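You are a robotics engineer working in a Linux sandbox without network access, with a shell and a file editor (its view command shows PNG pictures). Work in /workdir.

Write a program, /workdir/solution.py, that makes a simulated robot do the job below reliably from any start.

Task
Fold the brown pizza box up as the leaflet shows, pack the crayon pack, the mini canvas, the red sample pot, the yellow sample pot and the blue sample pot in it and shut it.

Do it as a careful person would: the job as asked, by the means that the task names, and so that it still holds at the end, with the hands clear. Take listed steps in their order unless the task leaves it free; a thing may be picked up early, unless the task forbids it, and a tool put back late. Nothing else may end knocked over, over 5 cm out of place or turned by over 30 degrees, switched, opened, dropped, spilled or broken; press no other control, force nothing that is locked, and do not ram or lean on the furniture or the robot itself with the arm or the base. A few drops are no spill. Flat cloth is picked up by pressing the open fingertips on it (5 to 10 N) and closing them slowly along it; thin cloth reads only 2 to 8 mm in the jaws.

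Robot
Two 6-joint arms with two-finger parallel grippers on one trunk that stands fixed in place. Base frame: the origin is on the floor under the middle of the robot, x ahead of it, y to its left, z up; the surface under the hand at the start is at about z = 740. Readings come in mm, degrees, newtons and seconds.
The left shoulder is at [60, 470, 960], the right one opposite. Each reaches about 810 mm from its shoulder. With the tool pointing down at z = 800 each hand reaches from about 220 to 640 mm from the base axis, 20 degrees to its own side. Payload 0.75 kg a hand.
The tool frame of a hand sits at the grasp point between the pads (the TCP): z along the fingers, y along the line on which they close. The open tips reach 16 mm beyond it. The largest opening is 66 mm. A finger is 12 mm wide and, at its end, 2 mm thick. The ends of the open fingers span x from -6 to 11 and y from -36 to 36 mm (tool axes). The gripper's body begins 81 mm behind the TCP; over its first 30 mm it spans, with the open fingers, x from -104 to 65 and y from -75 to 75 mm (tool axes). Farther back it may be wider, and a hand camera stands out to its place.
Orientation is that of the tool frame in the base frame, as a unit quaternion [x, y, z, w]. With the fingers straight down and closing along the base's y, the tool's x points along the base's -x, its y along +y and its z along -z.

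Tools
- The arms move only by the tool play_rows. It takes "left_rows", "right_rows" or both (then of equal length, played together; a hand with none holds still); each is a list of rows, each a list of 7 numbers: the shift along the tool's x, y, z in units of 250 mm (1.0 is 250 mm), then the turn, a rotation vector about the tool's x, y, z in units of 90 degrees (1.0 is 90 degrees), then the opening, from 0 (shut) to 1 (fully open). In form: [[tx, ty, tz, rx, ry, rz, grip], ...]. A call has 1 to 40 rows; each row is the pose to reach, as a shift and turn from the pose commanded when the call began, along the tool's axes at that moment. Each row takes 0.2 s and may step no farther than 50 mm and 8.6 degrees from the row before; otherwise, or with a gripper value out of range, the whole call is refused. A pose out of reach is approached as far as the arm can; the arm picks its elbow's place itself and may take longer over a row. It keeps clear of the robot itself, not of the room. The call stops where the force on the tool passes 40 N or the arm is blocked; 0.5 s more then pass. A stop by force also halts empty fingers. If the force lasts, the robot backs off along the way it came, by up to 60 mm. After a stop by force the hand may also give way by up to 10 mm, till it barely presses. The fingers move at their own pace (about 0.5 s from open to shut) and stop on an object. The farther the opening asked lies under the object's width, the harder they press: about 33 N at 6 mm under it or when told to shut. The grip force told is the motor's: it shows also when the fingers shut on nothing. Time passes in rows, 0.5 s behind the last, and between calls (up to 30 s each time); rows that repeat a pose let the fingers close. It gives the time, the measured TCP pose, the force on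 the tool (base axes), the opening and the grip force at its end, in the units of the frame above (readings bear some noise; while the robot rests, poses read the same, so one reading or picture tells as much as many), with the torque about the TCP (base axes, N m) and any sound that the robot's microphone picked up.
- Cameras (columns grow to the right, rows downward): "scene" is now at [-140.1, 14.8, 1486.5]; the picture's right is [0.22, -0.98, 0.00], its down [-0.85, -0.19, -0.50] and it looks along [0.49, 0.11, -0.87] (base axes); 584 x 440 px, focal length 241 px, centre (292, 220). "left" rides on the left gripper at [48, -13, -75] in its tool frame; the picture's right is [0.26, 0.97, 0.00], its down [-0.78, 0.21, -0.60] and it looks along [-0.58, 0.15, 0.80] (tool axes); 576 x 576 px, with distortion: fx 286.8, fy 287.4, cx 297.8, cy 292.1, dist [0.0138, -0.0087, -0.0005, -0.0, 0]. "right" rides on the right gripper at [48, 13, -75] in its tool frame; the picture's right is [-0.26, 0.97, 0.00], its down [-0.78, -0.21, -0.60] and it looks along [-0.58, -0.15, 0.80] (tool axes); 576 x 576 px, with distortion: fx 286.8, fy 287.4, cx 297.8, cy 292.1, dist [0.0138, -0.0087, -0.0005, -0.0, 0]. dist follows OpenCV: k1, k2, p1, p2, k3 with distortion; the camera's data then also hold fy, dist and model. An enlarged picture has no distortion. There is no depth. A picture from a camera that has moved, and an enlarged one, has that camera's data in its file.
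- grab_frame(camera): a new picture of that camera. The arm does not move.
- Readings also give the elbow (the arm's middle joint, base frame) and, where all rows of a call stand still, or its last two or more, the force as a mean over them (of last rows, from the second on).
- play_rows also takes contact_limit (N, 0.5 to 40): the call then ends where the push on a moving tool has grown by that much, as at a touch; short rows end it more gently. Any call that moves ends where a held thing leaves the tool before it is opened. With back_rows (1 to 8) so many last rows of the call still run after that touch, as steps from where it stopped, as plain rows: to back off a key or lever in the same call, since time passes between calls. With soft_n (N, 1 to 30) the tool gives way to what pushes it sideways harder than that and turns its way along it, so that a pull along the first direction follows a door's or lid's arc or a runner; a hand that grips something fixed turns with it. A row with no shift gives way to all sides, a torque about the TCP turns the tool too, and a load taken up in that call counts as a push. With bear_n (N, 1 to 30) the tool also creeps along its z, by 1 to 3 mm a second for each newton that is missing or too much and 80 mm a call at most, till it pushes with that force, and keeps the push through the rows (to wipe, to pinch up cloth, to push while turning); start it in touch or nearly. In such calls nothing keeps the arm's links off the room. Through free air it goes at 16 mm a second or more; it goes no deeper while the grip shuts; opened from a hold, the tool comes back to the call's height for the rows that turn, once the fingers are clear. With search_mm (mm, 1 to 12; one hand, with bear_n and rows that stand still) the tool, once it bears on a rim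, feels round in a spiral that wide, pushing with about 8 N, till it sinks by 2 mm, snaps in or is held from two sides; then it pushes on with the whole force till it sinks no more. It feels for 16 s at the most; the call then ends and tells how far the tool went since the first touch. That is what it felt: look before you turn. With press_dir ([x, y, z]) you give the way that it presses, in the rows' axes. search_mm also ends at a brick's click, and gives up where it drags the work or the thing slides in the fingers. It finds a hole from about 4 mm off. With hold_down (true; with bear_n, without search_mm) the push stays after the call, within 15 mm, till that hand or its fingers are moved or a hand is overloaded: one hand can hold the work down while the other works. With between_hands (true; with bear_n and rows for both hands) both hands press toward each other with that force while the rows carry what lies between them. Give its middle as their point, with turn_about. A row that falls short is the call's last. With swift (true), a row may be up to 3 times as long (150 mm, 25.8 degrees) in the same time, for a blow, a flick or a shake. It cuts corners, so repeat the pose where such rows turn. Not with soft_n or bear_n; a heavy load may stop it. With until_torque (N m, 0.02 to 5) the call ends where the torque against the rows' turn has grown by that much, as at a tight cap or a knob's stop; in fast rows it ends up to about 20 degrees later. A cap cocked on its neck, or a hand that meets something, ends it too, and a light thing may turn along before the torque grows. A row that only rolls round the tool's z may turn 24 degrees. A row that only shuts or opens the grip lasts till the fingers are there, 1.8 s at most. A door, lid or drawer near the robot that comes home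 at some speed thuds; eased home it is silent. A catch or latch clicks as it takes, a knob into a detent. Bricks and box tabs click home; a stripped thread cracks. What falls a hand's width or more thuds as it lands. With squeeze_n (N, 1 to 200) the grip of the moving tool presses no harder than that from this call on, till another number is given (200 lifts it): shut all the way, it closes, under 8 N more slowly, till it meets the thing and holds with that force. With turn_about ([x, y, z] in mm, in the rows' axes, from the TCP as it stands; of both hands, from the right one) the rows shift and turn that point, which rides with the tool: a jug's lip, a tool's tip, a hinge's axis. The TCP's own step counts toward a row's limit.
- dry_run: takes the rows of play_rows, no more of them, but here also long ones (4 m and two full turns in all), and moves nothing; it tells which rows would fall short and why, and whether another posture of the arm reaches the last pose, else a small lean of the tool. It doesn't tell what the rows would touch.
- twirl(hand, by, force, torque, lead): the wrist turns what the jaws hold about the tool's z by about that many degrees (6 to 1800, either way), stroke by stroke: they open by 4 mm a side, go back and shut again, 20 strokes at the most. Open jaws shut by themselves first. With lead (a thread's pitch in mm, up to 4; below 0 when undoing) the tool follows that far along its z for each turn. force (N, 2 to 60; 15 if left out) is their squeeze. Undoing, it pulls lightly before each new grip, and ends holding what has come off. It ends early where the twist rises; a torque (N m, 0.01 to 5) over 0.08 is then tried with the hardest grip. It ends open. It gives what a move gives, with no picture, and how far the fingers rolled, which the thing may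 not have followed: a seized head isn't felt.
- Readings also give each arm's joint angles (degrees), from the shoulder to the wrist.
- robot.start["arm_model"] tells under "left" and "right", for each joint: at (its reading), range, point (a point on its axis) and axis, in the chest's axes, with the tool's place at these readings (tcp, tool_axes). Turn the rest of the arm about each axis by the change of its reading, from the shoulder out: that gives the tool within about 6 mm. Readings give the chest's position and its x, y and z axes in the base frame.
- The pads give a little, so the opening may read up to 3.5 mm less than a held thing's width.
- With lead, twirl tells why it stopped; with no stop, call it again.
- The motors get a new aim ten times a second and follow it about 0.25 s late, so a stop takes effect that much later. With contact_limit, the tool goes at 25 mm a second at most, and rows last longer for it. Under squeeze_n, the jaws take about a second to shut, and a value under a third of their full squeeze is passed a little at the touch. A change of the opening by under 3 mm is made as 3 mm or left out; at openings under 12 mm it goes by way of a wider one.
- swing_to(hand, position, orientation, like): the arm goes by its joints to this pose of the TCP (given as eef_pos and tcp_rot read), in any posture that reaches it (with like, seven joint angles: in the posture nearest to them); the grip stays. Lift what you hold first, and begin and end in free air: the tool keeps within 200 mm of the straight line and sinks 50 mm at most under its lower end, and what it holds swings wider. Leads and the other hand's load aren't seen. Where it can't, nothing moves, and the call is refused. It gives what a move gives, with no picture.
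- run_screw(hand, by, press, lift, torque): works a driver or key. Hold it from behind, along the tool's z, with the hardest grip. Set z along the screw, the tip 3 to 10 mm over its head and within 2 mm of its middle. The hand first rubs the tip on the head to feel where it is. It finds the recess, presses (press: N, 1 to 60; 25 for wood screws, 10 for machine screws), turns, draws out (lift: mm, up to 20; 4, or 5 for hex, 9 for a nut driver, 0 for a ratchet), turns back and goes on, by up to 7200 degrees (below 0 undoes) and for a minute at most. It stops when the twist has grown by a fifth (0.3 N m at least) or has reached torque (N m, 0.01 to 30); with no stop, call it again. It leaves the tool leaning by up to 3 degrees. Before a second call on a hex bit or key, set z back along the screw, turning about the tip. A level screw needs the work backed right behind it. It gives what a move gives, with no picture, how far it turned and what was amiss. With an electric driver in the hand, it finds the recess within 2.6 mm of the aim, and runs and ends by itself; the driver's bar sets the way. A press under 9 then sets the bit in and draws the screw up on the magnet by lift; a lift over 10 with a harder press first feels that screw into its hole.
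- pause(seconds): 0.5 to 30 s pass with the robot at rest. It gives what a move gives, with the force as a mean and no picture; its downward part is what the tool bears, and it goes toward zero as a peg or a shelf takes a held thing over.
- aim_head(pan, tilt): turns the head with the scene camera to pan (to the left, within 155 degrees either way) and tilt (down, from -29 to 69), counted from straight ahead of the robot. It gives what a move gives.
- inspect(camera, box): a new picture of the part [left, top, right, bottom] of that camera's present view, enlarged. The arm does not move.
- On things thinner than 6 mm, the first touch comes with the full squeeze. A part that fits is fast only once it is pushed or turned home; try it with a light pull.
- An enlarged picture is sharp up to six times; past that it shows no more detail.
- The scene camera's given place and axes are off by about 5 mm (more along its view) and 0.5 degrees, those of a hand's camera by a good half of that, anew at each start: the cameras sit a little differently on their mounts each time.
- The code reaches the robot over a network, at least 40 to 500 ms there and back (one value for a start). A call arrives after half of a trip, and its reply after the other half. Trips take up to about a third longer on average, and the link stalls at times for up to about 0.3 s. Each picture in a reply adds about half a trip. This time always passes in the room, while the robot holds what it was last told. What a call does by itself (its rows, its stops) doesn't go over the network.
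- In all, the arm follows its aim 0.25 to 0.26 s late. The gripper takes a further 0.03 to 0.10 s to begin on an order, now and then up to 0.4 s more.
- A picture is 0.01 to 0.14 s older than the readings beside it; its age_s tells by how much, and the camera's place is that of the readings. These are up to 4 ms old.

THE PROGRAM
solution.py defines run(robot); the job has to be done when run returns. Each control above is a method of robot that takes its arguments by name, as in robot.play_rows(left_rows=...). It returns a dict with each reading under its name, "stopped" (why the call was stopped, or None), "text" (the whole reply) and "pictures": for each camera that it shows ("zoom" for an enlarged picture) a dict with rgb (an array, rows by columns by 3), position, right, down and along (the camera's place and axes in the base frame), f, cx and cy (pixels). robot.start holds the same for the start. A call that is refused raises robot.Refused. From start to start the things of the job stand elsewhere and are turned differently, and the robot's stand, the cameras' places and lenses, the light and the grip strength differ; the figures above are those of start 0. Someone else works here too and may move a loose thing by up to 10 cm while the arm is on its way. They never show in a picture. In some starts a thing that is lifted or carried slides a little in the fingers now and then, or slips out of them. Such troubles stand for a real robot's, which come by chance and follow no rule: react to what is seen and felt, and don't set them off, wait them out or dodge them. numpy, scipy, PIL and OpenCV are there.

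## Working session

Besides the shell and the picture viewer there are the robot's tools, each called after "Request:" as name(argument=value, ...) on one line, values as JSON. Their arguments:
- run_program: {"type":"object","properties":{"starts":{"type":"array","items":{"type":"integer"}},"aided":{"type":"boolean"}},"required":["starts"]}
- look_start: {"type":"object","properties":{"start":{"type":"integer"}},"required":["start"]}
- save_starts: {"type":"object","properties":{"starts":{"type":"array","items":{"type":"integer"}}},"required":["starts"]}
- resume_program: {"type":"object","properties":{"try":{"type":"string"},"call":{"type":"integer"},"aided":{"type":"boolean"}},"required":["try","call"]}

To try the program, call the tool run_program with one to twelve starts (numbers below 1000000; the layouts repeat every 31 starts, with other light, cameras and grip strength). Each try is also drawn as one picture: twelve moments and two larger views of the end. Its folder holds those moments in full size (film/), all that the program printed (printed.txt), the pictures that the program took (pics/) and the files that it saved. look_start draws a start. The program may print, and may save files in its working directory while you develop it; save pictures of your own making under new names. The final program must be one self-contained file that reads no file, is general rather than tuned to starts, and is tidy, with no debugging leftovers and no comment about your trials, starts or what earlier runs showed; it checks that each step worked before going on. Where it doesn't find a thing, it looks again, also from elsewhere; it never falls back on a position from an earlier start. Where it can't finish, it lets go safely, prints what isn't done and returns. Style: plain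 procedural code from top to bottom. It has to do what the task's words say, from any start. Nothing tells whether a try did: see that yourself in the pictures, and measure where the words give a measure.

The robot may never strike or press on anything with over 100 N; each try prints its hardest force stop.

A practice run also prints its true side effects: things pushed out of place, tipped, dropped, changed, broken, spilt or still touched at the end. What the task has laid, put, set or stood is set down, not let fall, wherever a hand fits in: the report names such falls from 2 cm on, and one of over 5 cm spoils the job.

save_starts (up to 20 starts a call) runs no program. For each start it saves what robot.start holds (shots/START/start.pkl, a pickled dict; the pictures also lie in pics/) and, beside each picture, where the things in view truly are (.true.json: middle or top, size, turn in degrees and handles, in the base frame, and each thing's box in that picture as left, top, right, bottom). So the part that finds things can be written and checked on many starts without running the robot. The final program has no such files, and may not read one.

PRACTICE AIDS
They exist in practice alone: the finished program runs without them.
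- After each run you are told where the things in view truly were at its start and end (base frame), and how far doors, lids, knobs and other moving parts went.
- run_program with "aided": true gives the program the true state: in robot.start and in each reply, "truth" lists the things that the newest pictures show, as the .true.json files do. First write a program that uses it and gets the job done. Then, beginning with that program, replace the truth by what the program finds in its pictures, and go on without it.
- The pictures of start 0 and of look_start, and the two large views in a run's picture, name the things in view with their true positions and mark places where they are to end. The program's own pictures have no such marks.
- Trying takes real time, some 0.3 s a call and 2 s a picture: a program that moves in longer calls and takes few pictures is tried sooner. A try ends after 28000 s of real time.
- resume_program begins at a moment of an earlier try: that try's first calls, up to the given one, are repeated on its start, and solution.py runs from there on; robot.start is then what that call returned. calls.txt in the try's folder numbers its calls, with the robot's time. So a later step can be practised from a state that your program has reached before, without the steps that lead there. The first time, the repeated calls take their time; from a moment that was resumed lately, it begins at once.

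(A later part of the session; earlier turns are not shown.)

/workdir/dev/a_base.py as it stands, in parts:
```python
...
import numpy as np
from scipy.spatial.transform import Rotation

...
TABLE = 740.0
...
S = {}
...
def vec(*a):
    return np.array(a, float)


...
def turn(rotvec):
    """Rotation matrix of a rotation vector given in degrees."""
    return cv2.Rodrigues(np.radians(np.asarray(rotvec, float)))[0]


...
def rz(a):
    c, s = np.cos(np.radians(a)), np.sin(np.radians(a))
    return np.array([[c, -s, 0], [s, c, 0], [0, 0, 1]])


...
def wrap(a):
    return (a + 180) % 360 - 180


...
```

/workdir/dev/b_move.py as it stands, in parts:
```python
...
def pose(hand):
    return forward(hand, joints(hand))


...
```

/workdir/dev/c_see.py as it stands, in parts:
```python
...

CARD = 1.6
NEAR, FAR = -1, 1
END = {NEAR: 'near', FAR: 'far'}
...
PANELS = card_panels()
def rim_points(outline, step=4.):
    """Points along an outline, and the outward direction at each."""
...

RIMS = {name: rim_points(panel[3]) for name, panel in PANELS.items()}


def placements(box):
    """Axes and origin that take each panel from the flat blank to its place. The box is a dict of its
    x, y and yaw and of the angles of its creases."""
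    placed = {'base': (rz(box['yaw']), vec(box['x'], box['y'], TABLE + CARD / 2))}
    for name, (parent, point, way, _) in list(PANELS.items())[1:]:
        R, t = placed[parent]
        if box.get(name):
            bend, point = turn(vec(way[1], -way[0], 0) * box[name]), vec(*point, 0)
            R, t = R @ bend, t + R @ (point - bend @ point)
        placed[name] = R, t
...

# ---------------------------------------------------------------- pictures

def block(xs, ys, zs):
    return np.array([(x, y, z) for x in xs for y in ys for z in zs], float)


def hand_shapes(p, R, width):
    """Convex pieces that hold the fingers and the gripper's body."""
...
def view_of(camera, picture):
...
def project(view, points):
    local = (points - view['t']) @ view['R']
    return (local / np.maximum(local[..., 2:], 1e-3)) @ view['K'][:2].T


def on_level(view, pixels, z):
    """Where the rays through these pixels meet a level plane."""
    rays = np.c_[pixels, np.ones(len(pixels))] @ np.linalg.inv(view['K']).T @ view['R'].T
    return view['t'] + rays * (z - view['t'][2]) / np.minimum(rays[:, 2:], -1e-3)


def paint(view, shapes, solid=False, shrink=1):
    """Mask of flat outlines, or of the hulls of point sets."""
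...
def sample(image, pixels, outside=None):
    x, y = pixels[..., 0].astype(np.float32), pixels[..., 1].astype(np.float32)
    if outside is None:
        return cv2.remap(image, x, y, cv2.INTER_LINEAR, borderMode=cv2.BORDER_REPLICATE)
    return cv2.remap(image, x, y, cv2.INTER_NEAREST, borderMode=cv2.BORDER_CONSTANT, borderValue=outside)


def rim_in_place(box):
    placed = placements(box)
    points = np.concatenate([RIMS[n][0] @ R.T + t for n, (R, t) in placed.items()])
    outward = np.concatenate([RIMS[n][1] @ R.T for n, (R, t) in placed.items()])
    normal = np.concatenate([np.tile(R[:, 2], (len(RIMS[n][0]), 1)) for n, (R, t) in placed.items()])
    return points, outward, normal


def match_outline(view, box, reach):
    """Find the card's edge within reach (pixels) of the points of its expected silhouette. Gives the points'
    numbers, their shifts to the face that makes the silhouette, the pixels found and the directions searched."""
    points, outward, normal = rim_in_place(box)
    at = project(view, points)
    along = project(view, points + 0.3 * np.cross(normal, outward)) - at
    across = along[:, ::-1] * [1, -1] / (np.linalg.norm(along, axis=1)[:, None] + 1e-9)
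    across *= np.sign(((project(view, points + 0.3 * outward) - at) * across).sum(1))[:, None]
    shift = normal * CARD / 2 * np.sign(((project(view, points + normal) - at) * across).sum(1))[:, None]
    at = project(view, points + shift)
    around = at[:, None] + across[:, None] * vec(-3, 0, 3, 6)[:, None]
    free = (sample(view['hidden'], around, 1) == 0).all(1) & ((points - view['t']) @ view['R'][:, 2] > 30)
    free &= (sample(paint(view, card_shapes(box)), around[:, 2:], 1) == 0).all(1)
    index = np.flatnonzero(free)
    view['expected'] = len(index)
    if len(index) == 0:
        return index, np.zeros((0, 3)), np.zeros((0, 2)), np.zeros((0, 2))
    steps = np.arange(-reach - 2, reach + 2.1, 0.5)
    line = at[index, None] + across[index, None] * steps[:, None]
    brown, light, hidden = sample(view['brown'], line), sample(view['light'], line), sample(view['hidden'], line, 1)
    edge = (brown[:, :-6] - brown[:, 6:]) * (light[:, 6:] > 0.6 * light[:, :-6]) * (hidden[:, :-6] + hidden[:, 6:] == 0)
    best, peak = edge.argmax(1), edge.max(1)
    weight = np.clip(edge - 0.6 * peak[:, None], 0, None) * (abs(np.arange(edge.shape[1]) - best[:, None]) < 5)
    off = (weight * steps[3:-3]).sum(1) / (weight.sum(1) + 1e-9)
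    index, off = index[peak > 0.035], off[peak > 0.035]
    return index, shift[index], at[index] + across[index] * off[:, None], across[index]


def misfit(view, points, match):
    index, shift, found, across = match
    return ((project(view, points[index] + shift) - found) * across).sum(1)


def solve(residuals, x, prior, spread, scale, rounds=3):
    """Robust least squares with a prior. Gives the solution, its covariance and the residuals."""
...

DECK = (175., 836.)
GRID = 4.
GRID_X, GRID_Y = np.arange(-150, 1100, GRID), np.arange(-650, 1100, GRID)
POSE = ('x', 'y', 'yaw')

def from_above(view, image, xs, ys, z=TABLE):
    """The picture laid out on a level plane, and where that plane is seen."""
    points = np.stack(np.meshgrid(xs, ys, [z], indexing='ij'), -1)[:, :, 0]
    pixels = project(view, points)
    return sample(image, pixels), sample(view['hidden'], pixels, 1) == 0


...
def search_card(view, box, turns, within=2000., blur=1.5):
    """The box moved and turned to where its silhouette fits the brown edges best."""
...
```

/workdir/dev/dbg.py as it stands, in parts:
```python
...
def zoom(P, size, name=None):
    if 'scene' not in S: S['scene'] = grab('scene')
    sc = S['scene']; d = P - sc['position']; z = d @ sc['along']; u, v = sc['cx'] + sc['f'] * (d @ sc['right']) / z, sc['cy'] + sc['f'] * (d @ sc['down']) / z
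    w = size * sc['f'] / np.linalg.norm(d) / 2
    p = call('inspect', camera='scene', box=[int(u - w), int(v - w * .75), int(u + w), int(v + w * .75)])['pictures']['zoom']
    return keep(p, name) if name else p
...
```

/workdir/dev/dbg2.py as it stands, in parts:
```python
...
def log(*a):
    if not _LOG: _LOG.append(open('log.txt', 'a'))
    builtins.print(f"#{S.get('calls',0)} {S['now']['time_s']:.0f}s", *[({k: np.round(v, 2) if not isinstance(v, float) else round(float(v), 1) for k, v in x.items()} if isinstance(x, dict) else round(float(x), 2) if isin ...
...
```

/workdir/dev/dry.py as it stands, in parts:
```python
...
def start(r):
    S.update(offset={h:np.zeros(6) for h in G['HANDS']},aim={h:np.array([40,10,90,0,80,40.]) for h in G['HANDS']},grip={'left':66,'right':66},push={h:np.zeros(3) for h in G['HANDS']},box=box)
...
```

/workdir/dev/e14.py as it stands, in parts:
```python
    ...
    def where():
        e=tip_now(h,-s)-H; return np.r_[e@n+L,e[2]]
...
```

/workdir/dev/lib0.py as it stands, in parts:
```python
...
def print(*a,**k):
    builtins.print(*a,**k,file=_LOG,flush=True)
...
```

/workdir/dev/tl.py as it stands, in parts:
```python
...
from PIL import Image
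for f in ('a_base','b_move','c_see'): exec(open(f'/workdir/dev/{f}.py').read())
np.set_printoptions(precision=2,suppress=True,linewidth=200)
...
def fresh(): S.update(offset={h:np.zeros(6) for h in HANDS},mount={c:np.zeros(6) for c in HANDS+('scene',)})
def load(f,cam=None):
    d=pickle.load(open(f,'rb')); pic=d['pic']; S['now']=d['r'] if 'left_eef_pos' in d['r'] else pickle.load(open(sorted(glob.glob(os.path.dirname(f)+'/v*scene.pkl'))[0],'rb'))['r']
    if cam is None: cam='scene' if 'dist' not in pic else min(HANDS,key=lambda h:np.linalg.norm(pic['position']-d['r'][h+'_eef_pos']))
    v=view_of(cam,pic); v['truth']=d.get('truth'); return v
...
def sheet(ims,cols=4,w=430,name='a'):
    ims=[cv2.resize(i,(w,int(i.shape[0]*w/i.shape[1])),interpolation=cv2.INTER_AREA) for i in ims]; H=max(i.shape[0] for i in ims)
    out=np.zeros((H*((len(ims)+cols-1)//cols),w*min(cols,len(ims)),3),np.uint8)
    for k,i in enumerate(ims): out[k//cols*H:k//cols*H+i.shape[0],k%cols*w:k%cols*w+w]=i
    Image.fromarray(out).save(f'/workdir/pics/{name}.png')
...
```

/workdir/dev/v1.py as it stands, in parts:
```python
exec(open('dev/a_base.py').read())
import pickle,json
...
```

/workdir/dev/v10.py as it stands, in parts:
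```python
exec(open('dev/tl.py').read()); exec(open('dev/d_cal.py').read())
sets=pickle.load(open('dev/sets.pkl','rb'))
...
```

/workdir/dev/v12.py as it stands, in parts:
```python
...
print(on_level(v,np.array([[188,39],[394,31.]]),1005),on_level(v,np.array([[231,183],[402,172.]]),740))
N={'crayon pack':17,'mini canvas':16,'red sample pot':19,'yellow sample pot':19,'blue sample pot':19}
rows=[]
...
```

```bash
cd /workdir; python3 - <<'E'
s=open('dev/c_see.py').read()
a=s.index("def rim_in_place(box):"); b=s.index("def misfit(")
s=s[:a]+'''def rim_in_place(box):
    """The rim points of all panels, with the outward direction and the panel's normal at each."""
    placed = placements(box)
    points = np.concatenate([RIMS[n][0] @ R.T + t for n, (R, t) in placed.items()])
    outward = np.concatenate([RIMS[n][1] @ R.T for n, (R, t) in placed.items()])
    normal = np.concatenate([np.tile(R[:, 2], (len(RIMS[n][0]), 1)) for n, (R, t) in placed.items()])
    return points + 0.3 * outward, outward, normal


def first_hit(view, box, pixels):
    """Depth and normal of the nearest panel behind each pixel."""
    rays = rays_through(view, pixels)
    depth, normal = np.full(len(rays), np.inf), np.zeros((len(rays), 3))
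    for name, (R, t) in placements(box).items():
        eye, way = (view['t'] - t) @ R, rays @ R
        far = -eye[2] / (way[:, 2] + 1e-12)
        flat = eye[:2] + far[:, None] * way[:, :2]
        hit = (far > 0) & (far < depth) & (flat @ BOUNDS[name][:, :2].T < -BOUNDS[name][:, 2]).all(1)
        depth[hit], normal[hit] = far[hit], R[:, 2]
    return depth, normal


def edge_profiles(view, box, reach):
    """For each rim point that should show as an edge, how much of an edge the picture has across it, up to
    reach pixels to either side. Against the table the card is browner; against itself it is shaded differently."""
    points, outward, normal = rim_in_place(box)
    at = project(view, points)
    along = project(view, points + 0.3 * np.cross(normal, outward)) - at
    length = np.linalg.norm(along, axis=1)
    across = along[:, ::-1] * [1, -1] / (length[:, None] + 1e-9)
    across *= np.sign(((project(view, points + 0.3 * outward) - at) * across).sum(1))[:, None]
    shift = normal * CARD / 2 * np.sign(((project(view, points + normal) - at) * across).sum(1))[:, None]
    at = project(view, points + shift)
    around = at[:, None] + across[:, None] * vec(0, 3, 6, -3)[:, None]
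    own_depth = (points - view['t']) @ view['R'][:, 2]
    index = np.flatnonzero((sample(view['hidden'], around, 1) == 0).all(1) & (own_depth > 30))
    depth, behind = first_hit(view, box, around[index].reshape(-1, 2))
    depth, behind = depth.reshape(-1, 4), behind.reshape(-1, 4, 3)
    outline = np.isinf(depth[:, 1:3]).all(1)
    inner = np.isfinite(depth[:, 1:3]).all(1) & (abs((behind[:, 1] * behind[:, 3]).sum(1)) < 0.9)
    shows = (depth[:, 0] > own_depth[index] - 4) & np.isfinite(depth[:, 3]) & (outline | inner)
    index, outline = index[shows], outline[shows]
    steps = np.arange(-reach - 1.5, reach + 1.6, 0.5)
    strength = np.zeros((len(index), len(steps) - 6))
    if len(index):
        line = at[index, None] + across[index, None] * steps[:, None]
        brown, light, hidden = sample(view['brown'], line), sample(view['light'], line), sample(view['hidden'], line, 1)
        browner = (brown[:, :-6] - brown[:, 6:]) * (light[:, 6:] > 0.6 * light[:, :-6]) / 0.07
        shaded = abs(np.log((light[:, :-6] + 5) / (light[:, 6:] + 5))) / 0.2
        strength = np.where(outline[:, None], browner, shaded) * (hidden[:, :-6] + hidden[:, 6:] == 0)
    return dict(index=index, outline=outline, shift=shift[index], at=at[index], across=across[index],
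                span=np.minimum(length[index] * 13, 6), steps=steps[3:-3], strength=strength)


def match_edges(view, box, reach, among=None):
    """Find the card's edges near the expected ones. Gives the rim points' numbers, their shifts to the face that
    makes the edge, the pixels found and the directions searched, scaled by their weight."""
    e = edge_profiles(view, box, reach)
    wanted = np.ones(len(e['index']), bool) if among is None else among[e['index']]
    view['expected'] = (wanted & e['outline']).sum()
    strength = e['strength']
    best, peak = strength.argmax(1), strength.max(1)
    weight = np.clip(strength - 0.6 * peak[:, None], 0, None) * (abs(np.arange(len(e['steps'])) - best[:, None]) < 5)
    found = e['at'] + e['across'] * ((weight * e['steps']).sum(1) / (weight.sum(1) + 1e-9))[:, None]
    good = wanted & (peak > 0.5)
    return e['index'][good], e['shift'][good], found[good], (e['across'] * np.where(e['outline'], 1, 0.4)[:, None])[good]


'''+s[b:]
s=s.replace("match_outline(","match_edges(")
s=s.replace('''def on_level(view, pixels, z):
    """Where the rays through these pixels meet a level plane."""
    rays = np.c_[pixels, np.ones(len(pixels))] @ np.linalg.inv(view['K']).T @ view['R'].T
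''','''def rays_through(view, pixels):
    return np.c_[pixels, np.ones(len(pixels))] @ np.linalg.inv(view['K']).T @ view['R'].T


def on_level(view, pixels, z):
    """Where the rays through these pixels meet a level plane."""
    rays = rays_through(view, pixels)
''')
s=s.replace("RIMS = {name: rim_points(panel[3]) for name, panel in PANELS.items()}\n","""RIMS = {name: rim_points(panel[3]) for name, panel in PANELS.items()}
OWNER = np.concatenate([[name] * len(RIMS[name][0]) for name in PANELS])
BOUNDS = {name: ConvexHull(panel[3]).equations for name, panel in PANELS.items()}


def with_children(names):
    family = list(names)
    for name, panel in PANELS.items():
        if panel[0] in family:
            family.append(name)
    return family
""")
s=s.replace("\n\nDECK = (175., 836.)\n","\n\n").replace("CARD = 1.6\n","CARD = 1.6\n")
s=s.replace("# ---------------------------------------------------------------- pictures\n","# ---------------------------------------------------------------- pictures\n\nDECK = (175., 836.)\n\n")
s+='''

def fit_box(views, box, spreads, reaches, among=None):
    """Fit the box's figures named in spreads. Gives the box, the share of its outline found and how sure the fit is."""
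    names = list(spreads)
    prior = vec(*[box.get(n, 0.) for n in names])

    def residuals(x):
        points = rim_in_place(dict(box, **dict(zip(names, x))))[0]
        return np.concatenate([misfit(view, points, match) for view, match in zip(views, matches)])
    x = prior
    for reach in reaches:
        box = dict(box, **dict(zip(names, x)))
        matches = [match_edges(view, box, reach * (1 if view['camera'] == 'scene' else 1.5), among) for view in views]
        x, covariance, r = solve(residuals, x, prior, vec(*spreads.values()), max(0.8, reach / 3))
    on_outline = np.concatenate([np.linalg.norm(match[3], axis=1) > 0.7 for match in matches])
    share = (on_outline & (abs(r) < 2)).sum() / max(30, sum(view['expected'] for view in views))
    return dict(box, **dict(zip(names, x))), share, np.sqrt(np.diag(covariance))


def agreement(views, box):
    total = 0
    for view in views:
        e = edge_profiles(view, box, 1.5 if view['camera'] == 'scene' else 3)
        total += (e['span'] * (np.clip(e['strength'].max(1), 0, 1) - np.where(e['outline'], 0.55, 0.4))).sum()
    return total


def measure_box(views, box, loose, stray):
    if stray:
        box = search_card(views[0], box, range(-int(4 + stray / 6), int(5 + stray / 6), 2), stray, 0.8)
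    place = dict(x=10., y=10., yaw=3.)
    box = fit_box(views, box, place, (8, 5, 3), ~np.isin(OWNER, with_children(loose)))[0]
    for name in loose * min(2, len(loose)):
        box[name] = max(np.arange(0, 125, 2.5), key=lambda angle: agreement(views, dict(box, **{name: angle})))
    bent = {name: 2. for name in PANELS if box.get(name)}
    return fit_box(views, box, dict(place, **bent), (4, 3, 3))
'''
open('dev/c_see.py','w').write(s)
s=open('dev/a_base.py').read().replace("from scipy.spatial.transform","from scipy.spatial import ConvexHull\nfrom scipy.spatial.transform"); open('dev/a_base.py','w').write(s)
s=open('dev/d_cal.py').read().replace("match_outline(","match_edges("); open('dev/d_cal.py','w').write(s)
E
cat > dev/e_things.py <<'E'
# ---------------------------------------------------------------- the things, the leaflet and the table

GREY, GREEN, TEAL, CARDBOARD = (0, 0), (-0.35, -0.1), (-0.9, 0.05), (0.25, -0.35)
RED, ORANGE, YELLOW, BLUE, VIOLET = (0.7, 0.05), (0.45, -0.4), (0.15, -0.7), (-0.25, 0.6), (0.15, 0.55)
STRIPES = [(x - 3.2, x + 3.2, -39, 17, hue) for x, hue in
           zip(np.linspace(-17, 17, 6), (RED, ORANGE, YELLOW, (-0.5, -0.3), BLUE, VIOLET))]
THINGS = {
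    'crayon pack': dict(size=(50, 92, 17), look=(50, 92, GREEN, STRIPES)),
    'mini canvas': dict(size=(51, 76, 16), look=(57, 82, GREY, [
        (-25.5, 25.5, -38, 38, (0.55, -0.35)), (-25.5, 25.5, -18, -2, (-0.55, 0)), (-25.5, 25.5, -2, 24, (0.2, -0.55))])),
    'red sample pot': dict(size=(34, 34, 19), look=(30, 30, GREY, [(10.7, RED)])),
    'yellow sample pot': dict(size=(34, 34, 19), look=(30, 30, GREY, [(10.7, YELLOW)])),
    'blue sample pot': dict(size=(34, 34, 19), look=(30, 30, GREY, [(10.7, BLUE)]))}
LEAFLET = dict(size=(180, 420, 265), lean=0.53, drawn_at=45.,
               look=(110, 400, GREY, [(-40, 40, -137, -69, CARDBOARD), (-30, 30, 62, 144, CARDBOARD)]))


def is_round(name):
    return 'pot' in name


def print_of(look, cell):
    """Hues (log red over green, log blue over green) of a print: a ground with discs and rectangles on it."""
    width, length, ground, patches = look
    x, y = [(np.arange(4 * round(size / cell)) - 2 * round(size / cell) + 0.5) * cell / 4 for size in (width, length)]
    x, y = np.meshgrid(x, y, indexing='ij')
    hues = np.tile(np.float32(ground), x.shape + (1,))
    for *shape, hue in patches:
        hues[np.hypot(x, y) < shape[0] if len(shape) == 1 else (x > shape[0]) & (x < shape[1]) & (y > shape[2]) & (y < shape[3])] = hue
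    return cv2.GaussianBlur(cv2.resize(hues, None, fx=0.25, fy=0.25, interpolation=cv2.INTER_AREA), (0, 0), 0.7)


def find_print(view, look, z, middle, within, turns, cell, allowed=None):
    """Where on a level plane the picture is most like a print. Gives the likeness, the place and the turn."""
    if 'hues' not in view:
        logs = np.log(view['rgb'] + 12)
        view['hues'] = np.dstack([logs[..., 0] - logs[..., 1], logs[..., 2] - logs[..., 1]])
    wanted = print_of(look, cell)
    count = int(within / cell)
    xs, ys = [(np.arange(size + 2 * count) - count - (size - 1) / 2) * cell for size in wanted.shape[:2]]
    grid = np.stack(np.meshgrid(xs, ys, [0.], indexing='ij'), -1)[:, :, 0]
    shifts = np.stack(np.meshgrid(*[np.arange(-count, count + 1) * cell] * 2, [0.], indexing='ij'), -1)[:, :, 0]
    origin, best = vec(middle[0], middle[1], z), (0., vec(*middle[:2]), 0.)
    for yaw in turns:
        pixels = project(view, grid @ rz(yaw).T + origin)
        hues = sample(view['hues'], pixels, 0) if cell > 2.5 else sample(view['hues'], pixels)
        hues[sample(view['hidden'], pixels, 1) > 0] = 0
        score = cv2.matchTemplate(hues, wanted, cv2.TM_CCOEFF_NORMED)
        score *= np.clip(cv2.matchTemplate(hues, wanted, cv2.TM_CCOEFF) / wanted.var((0, 1)).sum() / wanted[..., 0].size / 0.12, 0, 1)
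        places = shifts @ rz(yaw).T + origin
        if allowed:
            score *= allowed(places)
        i, j = np.unravel_index(score.argmax(), score.shape)
        if score[i, j] > best[0]:
            best = float(score[i, j]), places[i, j, :2], float(yaw)
    return best


def distance_to(name, place, points):
    """How far level points lie outside a thing that stands at this place."""
    local = (points[..., :2] - place[:2]) @ rz(place[2])[:2, :2]
    half = vec(*THINGS[name]['size'][:2]) / 2
    if is_round(name):
        return np.linalg.norm(local, axis=-1) - half[0]
    beyond = abs(local) - half
    return np.linalg.norm(np.maximum(beyond, 0), axis=-1) + np.minimum(beyond.max(-1), 0)


def spot(view, name, middle, within, lift=0., others=()):
    """A thing's x, y and turn, or None if it is not seen within that distance of the middle."""
    look, z = THINGS[name]['look'], TABLE + THINGS[name]['size'][2] + lift

    def allowed(places):
        return np.all([distance_to(other, place, places) > 8 for other, place in others], axis=0)
    turns = [0.] if is_round(name) else np.arange(0, 360, 10.)
    score, at, yaw = find_print(view, look, z, middle, within, turns, 2 if is_round(name) else 3, allowed if others else None)
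    for step, cell in ((2.5, 1.5), (0.7, 0.6)):
        score, at, yaw = find_print(view, look, z, at, 3 * cell, [0.] if is_round(name) else yaw + step * np.arange(-3, 4), cell)
    S['score'] = score
    return vec(*at, yaw) if score > (0.85 if is_round(name) else 0.7) else None


def find_leaflet(view):
    """The middle of the leaflet's foot and its turn, from the two drawings in its bottom row."""
    z = TABLE + LEAFLET['drawn_at']
    score, at, yaw = find_print(view, LEAFLET['look'], z, (650, 200), 330, np.arange(-16, 17, 2.), 4)
    score, at, yaw = find_print(view, LEAFLET['look'], z, at, 8, yaw + np.arange(-2, 2.1, 0.5), 2)
    S['score'] = score
    return vec(*(at - rz(yaw)[:2, 0] * LEAFLET['drawn_at'] * LEAFLET['lean']), yaw) if score > 0.6 else None


def find_table(view):
    """The table's near edge (x) and right edge (y), or the limit of what is seen of it."""
    def edge(light, seen, positions, default):
        step = np.where(seen[4:] & seen[:-4], np.log((light[4:] + 5) / (light[:-4] + 5)), 0)
        step = np.percentile(step, 65, axis=1)
        return positions[2:-2][step.argmax()] if step.max() > 0.3 else default
    xs, ys = np.arange(250, 600, 2.), np.arange(-600, S['box']['y'] - 100, 2.)
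    light, seen = from_above(view, view['light'], xs, ys)
    right = edge(light.T, seen.T, ys, -400.)
    xs, ys = np.arange(150, S['box']['x'], 2.), np.arange(right + 10, right + 800, 4.)
    light, seen = from_above(view, view['light'], xs, ys)
    return max(edge(light, seen, xs, 0.), xs[(seen.mean(1) > 0.4).argmax()] - 8), right
E
sed -i "s/for f in ('a_base','b_move','c_see')/for f in ('a_base','b_move','c_see','d_cal','e_things')/" dev/tl.py
cat > dev/v13.py <<'E'
exec(open('dev/tl.py').read()); ims=[]
for s in(1,16,26,28):
    F=sorted(glob.glob(f'runs/070_start{s}/v*zoom.pkl')); d=pickle.load(open(F[-3],'rb')); S.update(d['S']); v=load(F[-3]); w=load(F[-2]); found={}
    for n in THINGS:
        t=time.time(); p=spot(v,n,(470,-140),270,0,list(found.items())); T=d['all'][n]
        if p is not None: found[n]=p
        print(s,n,round(S['score'],2),p if p is None else np.r_[p[:2]-T['centre'][:2],wrap(p[2]-T['yaw'])*(not is_round(n))],round(time.time()-t,2))
    t=time.time(); L=find_leaflet(w); print(s,'leaflet',L,S['score'],time.time()-t,'table',find_table(w))
    if L is not None:
        g=np.stack(np.meshgrid(np.arange(90,-90,-.5),np.arange(230,-230,-.5),[0],indexing='ij'),-1)[:,:,0]@rz(L[2]).T+[L[0]+24,L[1],785]; im=sample(w['rgb'],project(w,g)).astype(np.uint8); im[::40]=255; im[:,20::40]=255; ims.append(im)
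sheet(ims,2,800)
for s in range(31):
    fresh(); d=pickle.load(open(f'shots/{s}/start.pkl','rb')); S['now']=d; v=view_of('right',d['pictures']['right']); v['hidden']=paint(v,hand_shapes(*pose('right'),66)[3:],True); found={}; out=[]
    T={t['name']:t for t in json.load(open(f'shots/{s}/pics/000_right.true.json'))['things']}
    for n in THINGS:
        p=spot(v,n,(470,-140),270,0,list(found.items()))
        if p is not None: found[n]=p
        vis=n in T and not sample(v['hidden'],np.array([[[(T[n]['box'][0]+T[n]['box'][2])/2,(T[n]['box'][1]+T[n]['box'][3])/2]]]),1)[0,0]
        out.append(f"{S['score']:.2f}"+('v' if vis else '-')+('' if p is None else '(%d)'%(np.linalg.norm(p[:2]-T[n]['centre'][:2]) if n in T else 999)))
    print(s,*out)
E
python3 dev/v13.py
```

```text
1 crayon pack 0.95 [3.08 5.34 0.6 ] 2.23
1 mini canvas 0.9 [2.96 5.48 1.7 ] 2.42
1 red sample pot 0.94 [2.6 6.1 0. ] 0.15
1 yellow sample pot 0.95 [3.6 6.  0. ] 0.2
1 blue sample pot 0.93 [4.  6.4 0. ] 0.22
1 leaflet [640.31  90.27  -2.  ] 0.8969787359237671 1.2463288307189941 table (np.float64(242.0), np.float64(-326.0))
16 crayon pack 0.95 [-0.6   0.31 -0.1 ] 2.08
16 mini canvas 0.9 [-1.42  0.02  1.  ] 2.39
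16 red sample pot 0.92 [-1.6 -0.4 -0. ] 0.22
16 yellow sample pot 0.94 [-0.6 -0.4  0. ] 0.22
16 blue sample pot 0.92 [-1.1  0.  -0. ] 0.23
16 leaflet [504.79  65.04   1.5 ] 0.9062091708183289 1.2833077907562256 table (np.float64(222.0), np.float64(-380.0))
26 crayon pack 0.95 [ 0.35  1.04 -0.4 ] 2.25
26 mini canvas 0.9 [-0.63  0.64  0.7 ] 2.31
26 red sample pot 0.91 [ 0.   1.1 -0. ] 0.22
26 yellow sample pot 0.96 [-0.6  1.9 -0. ] 0.22
26 blue sample pot 0.9 [0.6 0.  0. ] 0.23
26 leaflet [562.7  153.56  -3.  ] 0.8652223348617554 1.279658555984497 table (np.float64(220.0), np.float64(-228.0))
28 crayon pack 0.95 [1.98 2.53 0.2 ] 2.28
28 mini canvas 0.89 [2.52 3.05 1.2 ] 2.37
28 red sample pot 0.38 None 0.16
28 yellow sample pot 0.49 None 0.18
28 blue sample pot 0.88 [2.4 2.6 0. ] 0.19
28 leaflet [611.67 415.69  -2.5 ] 0.8558816909790039 1.1175405979156494 table (np.float64(244.0), np.float64(-78.0))Traceback (most recent call last):
  File "/workdir/dev/v13.py", line 18, in <module>
    vis=n in T and not sample(v['hidden'],np.array([[[(T[n]['box'][0]+T[n]['box'][2])/2,(T[n]['box'][1]+T[n]['box'][3])/2]]]),1)[0,0]
                                                       ~~~~^^^^^^^
KeyError: 'box'
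```

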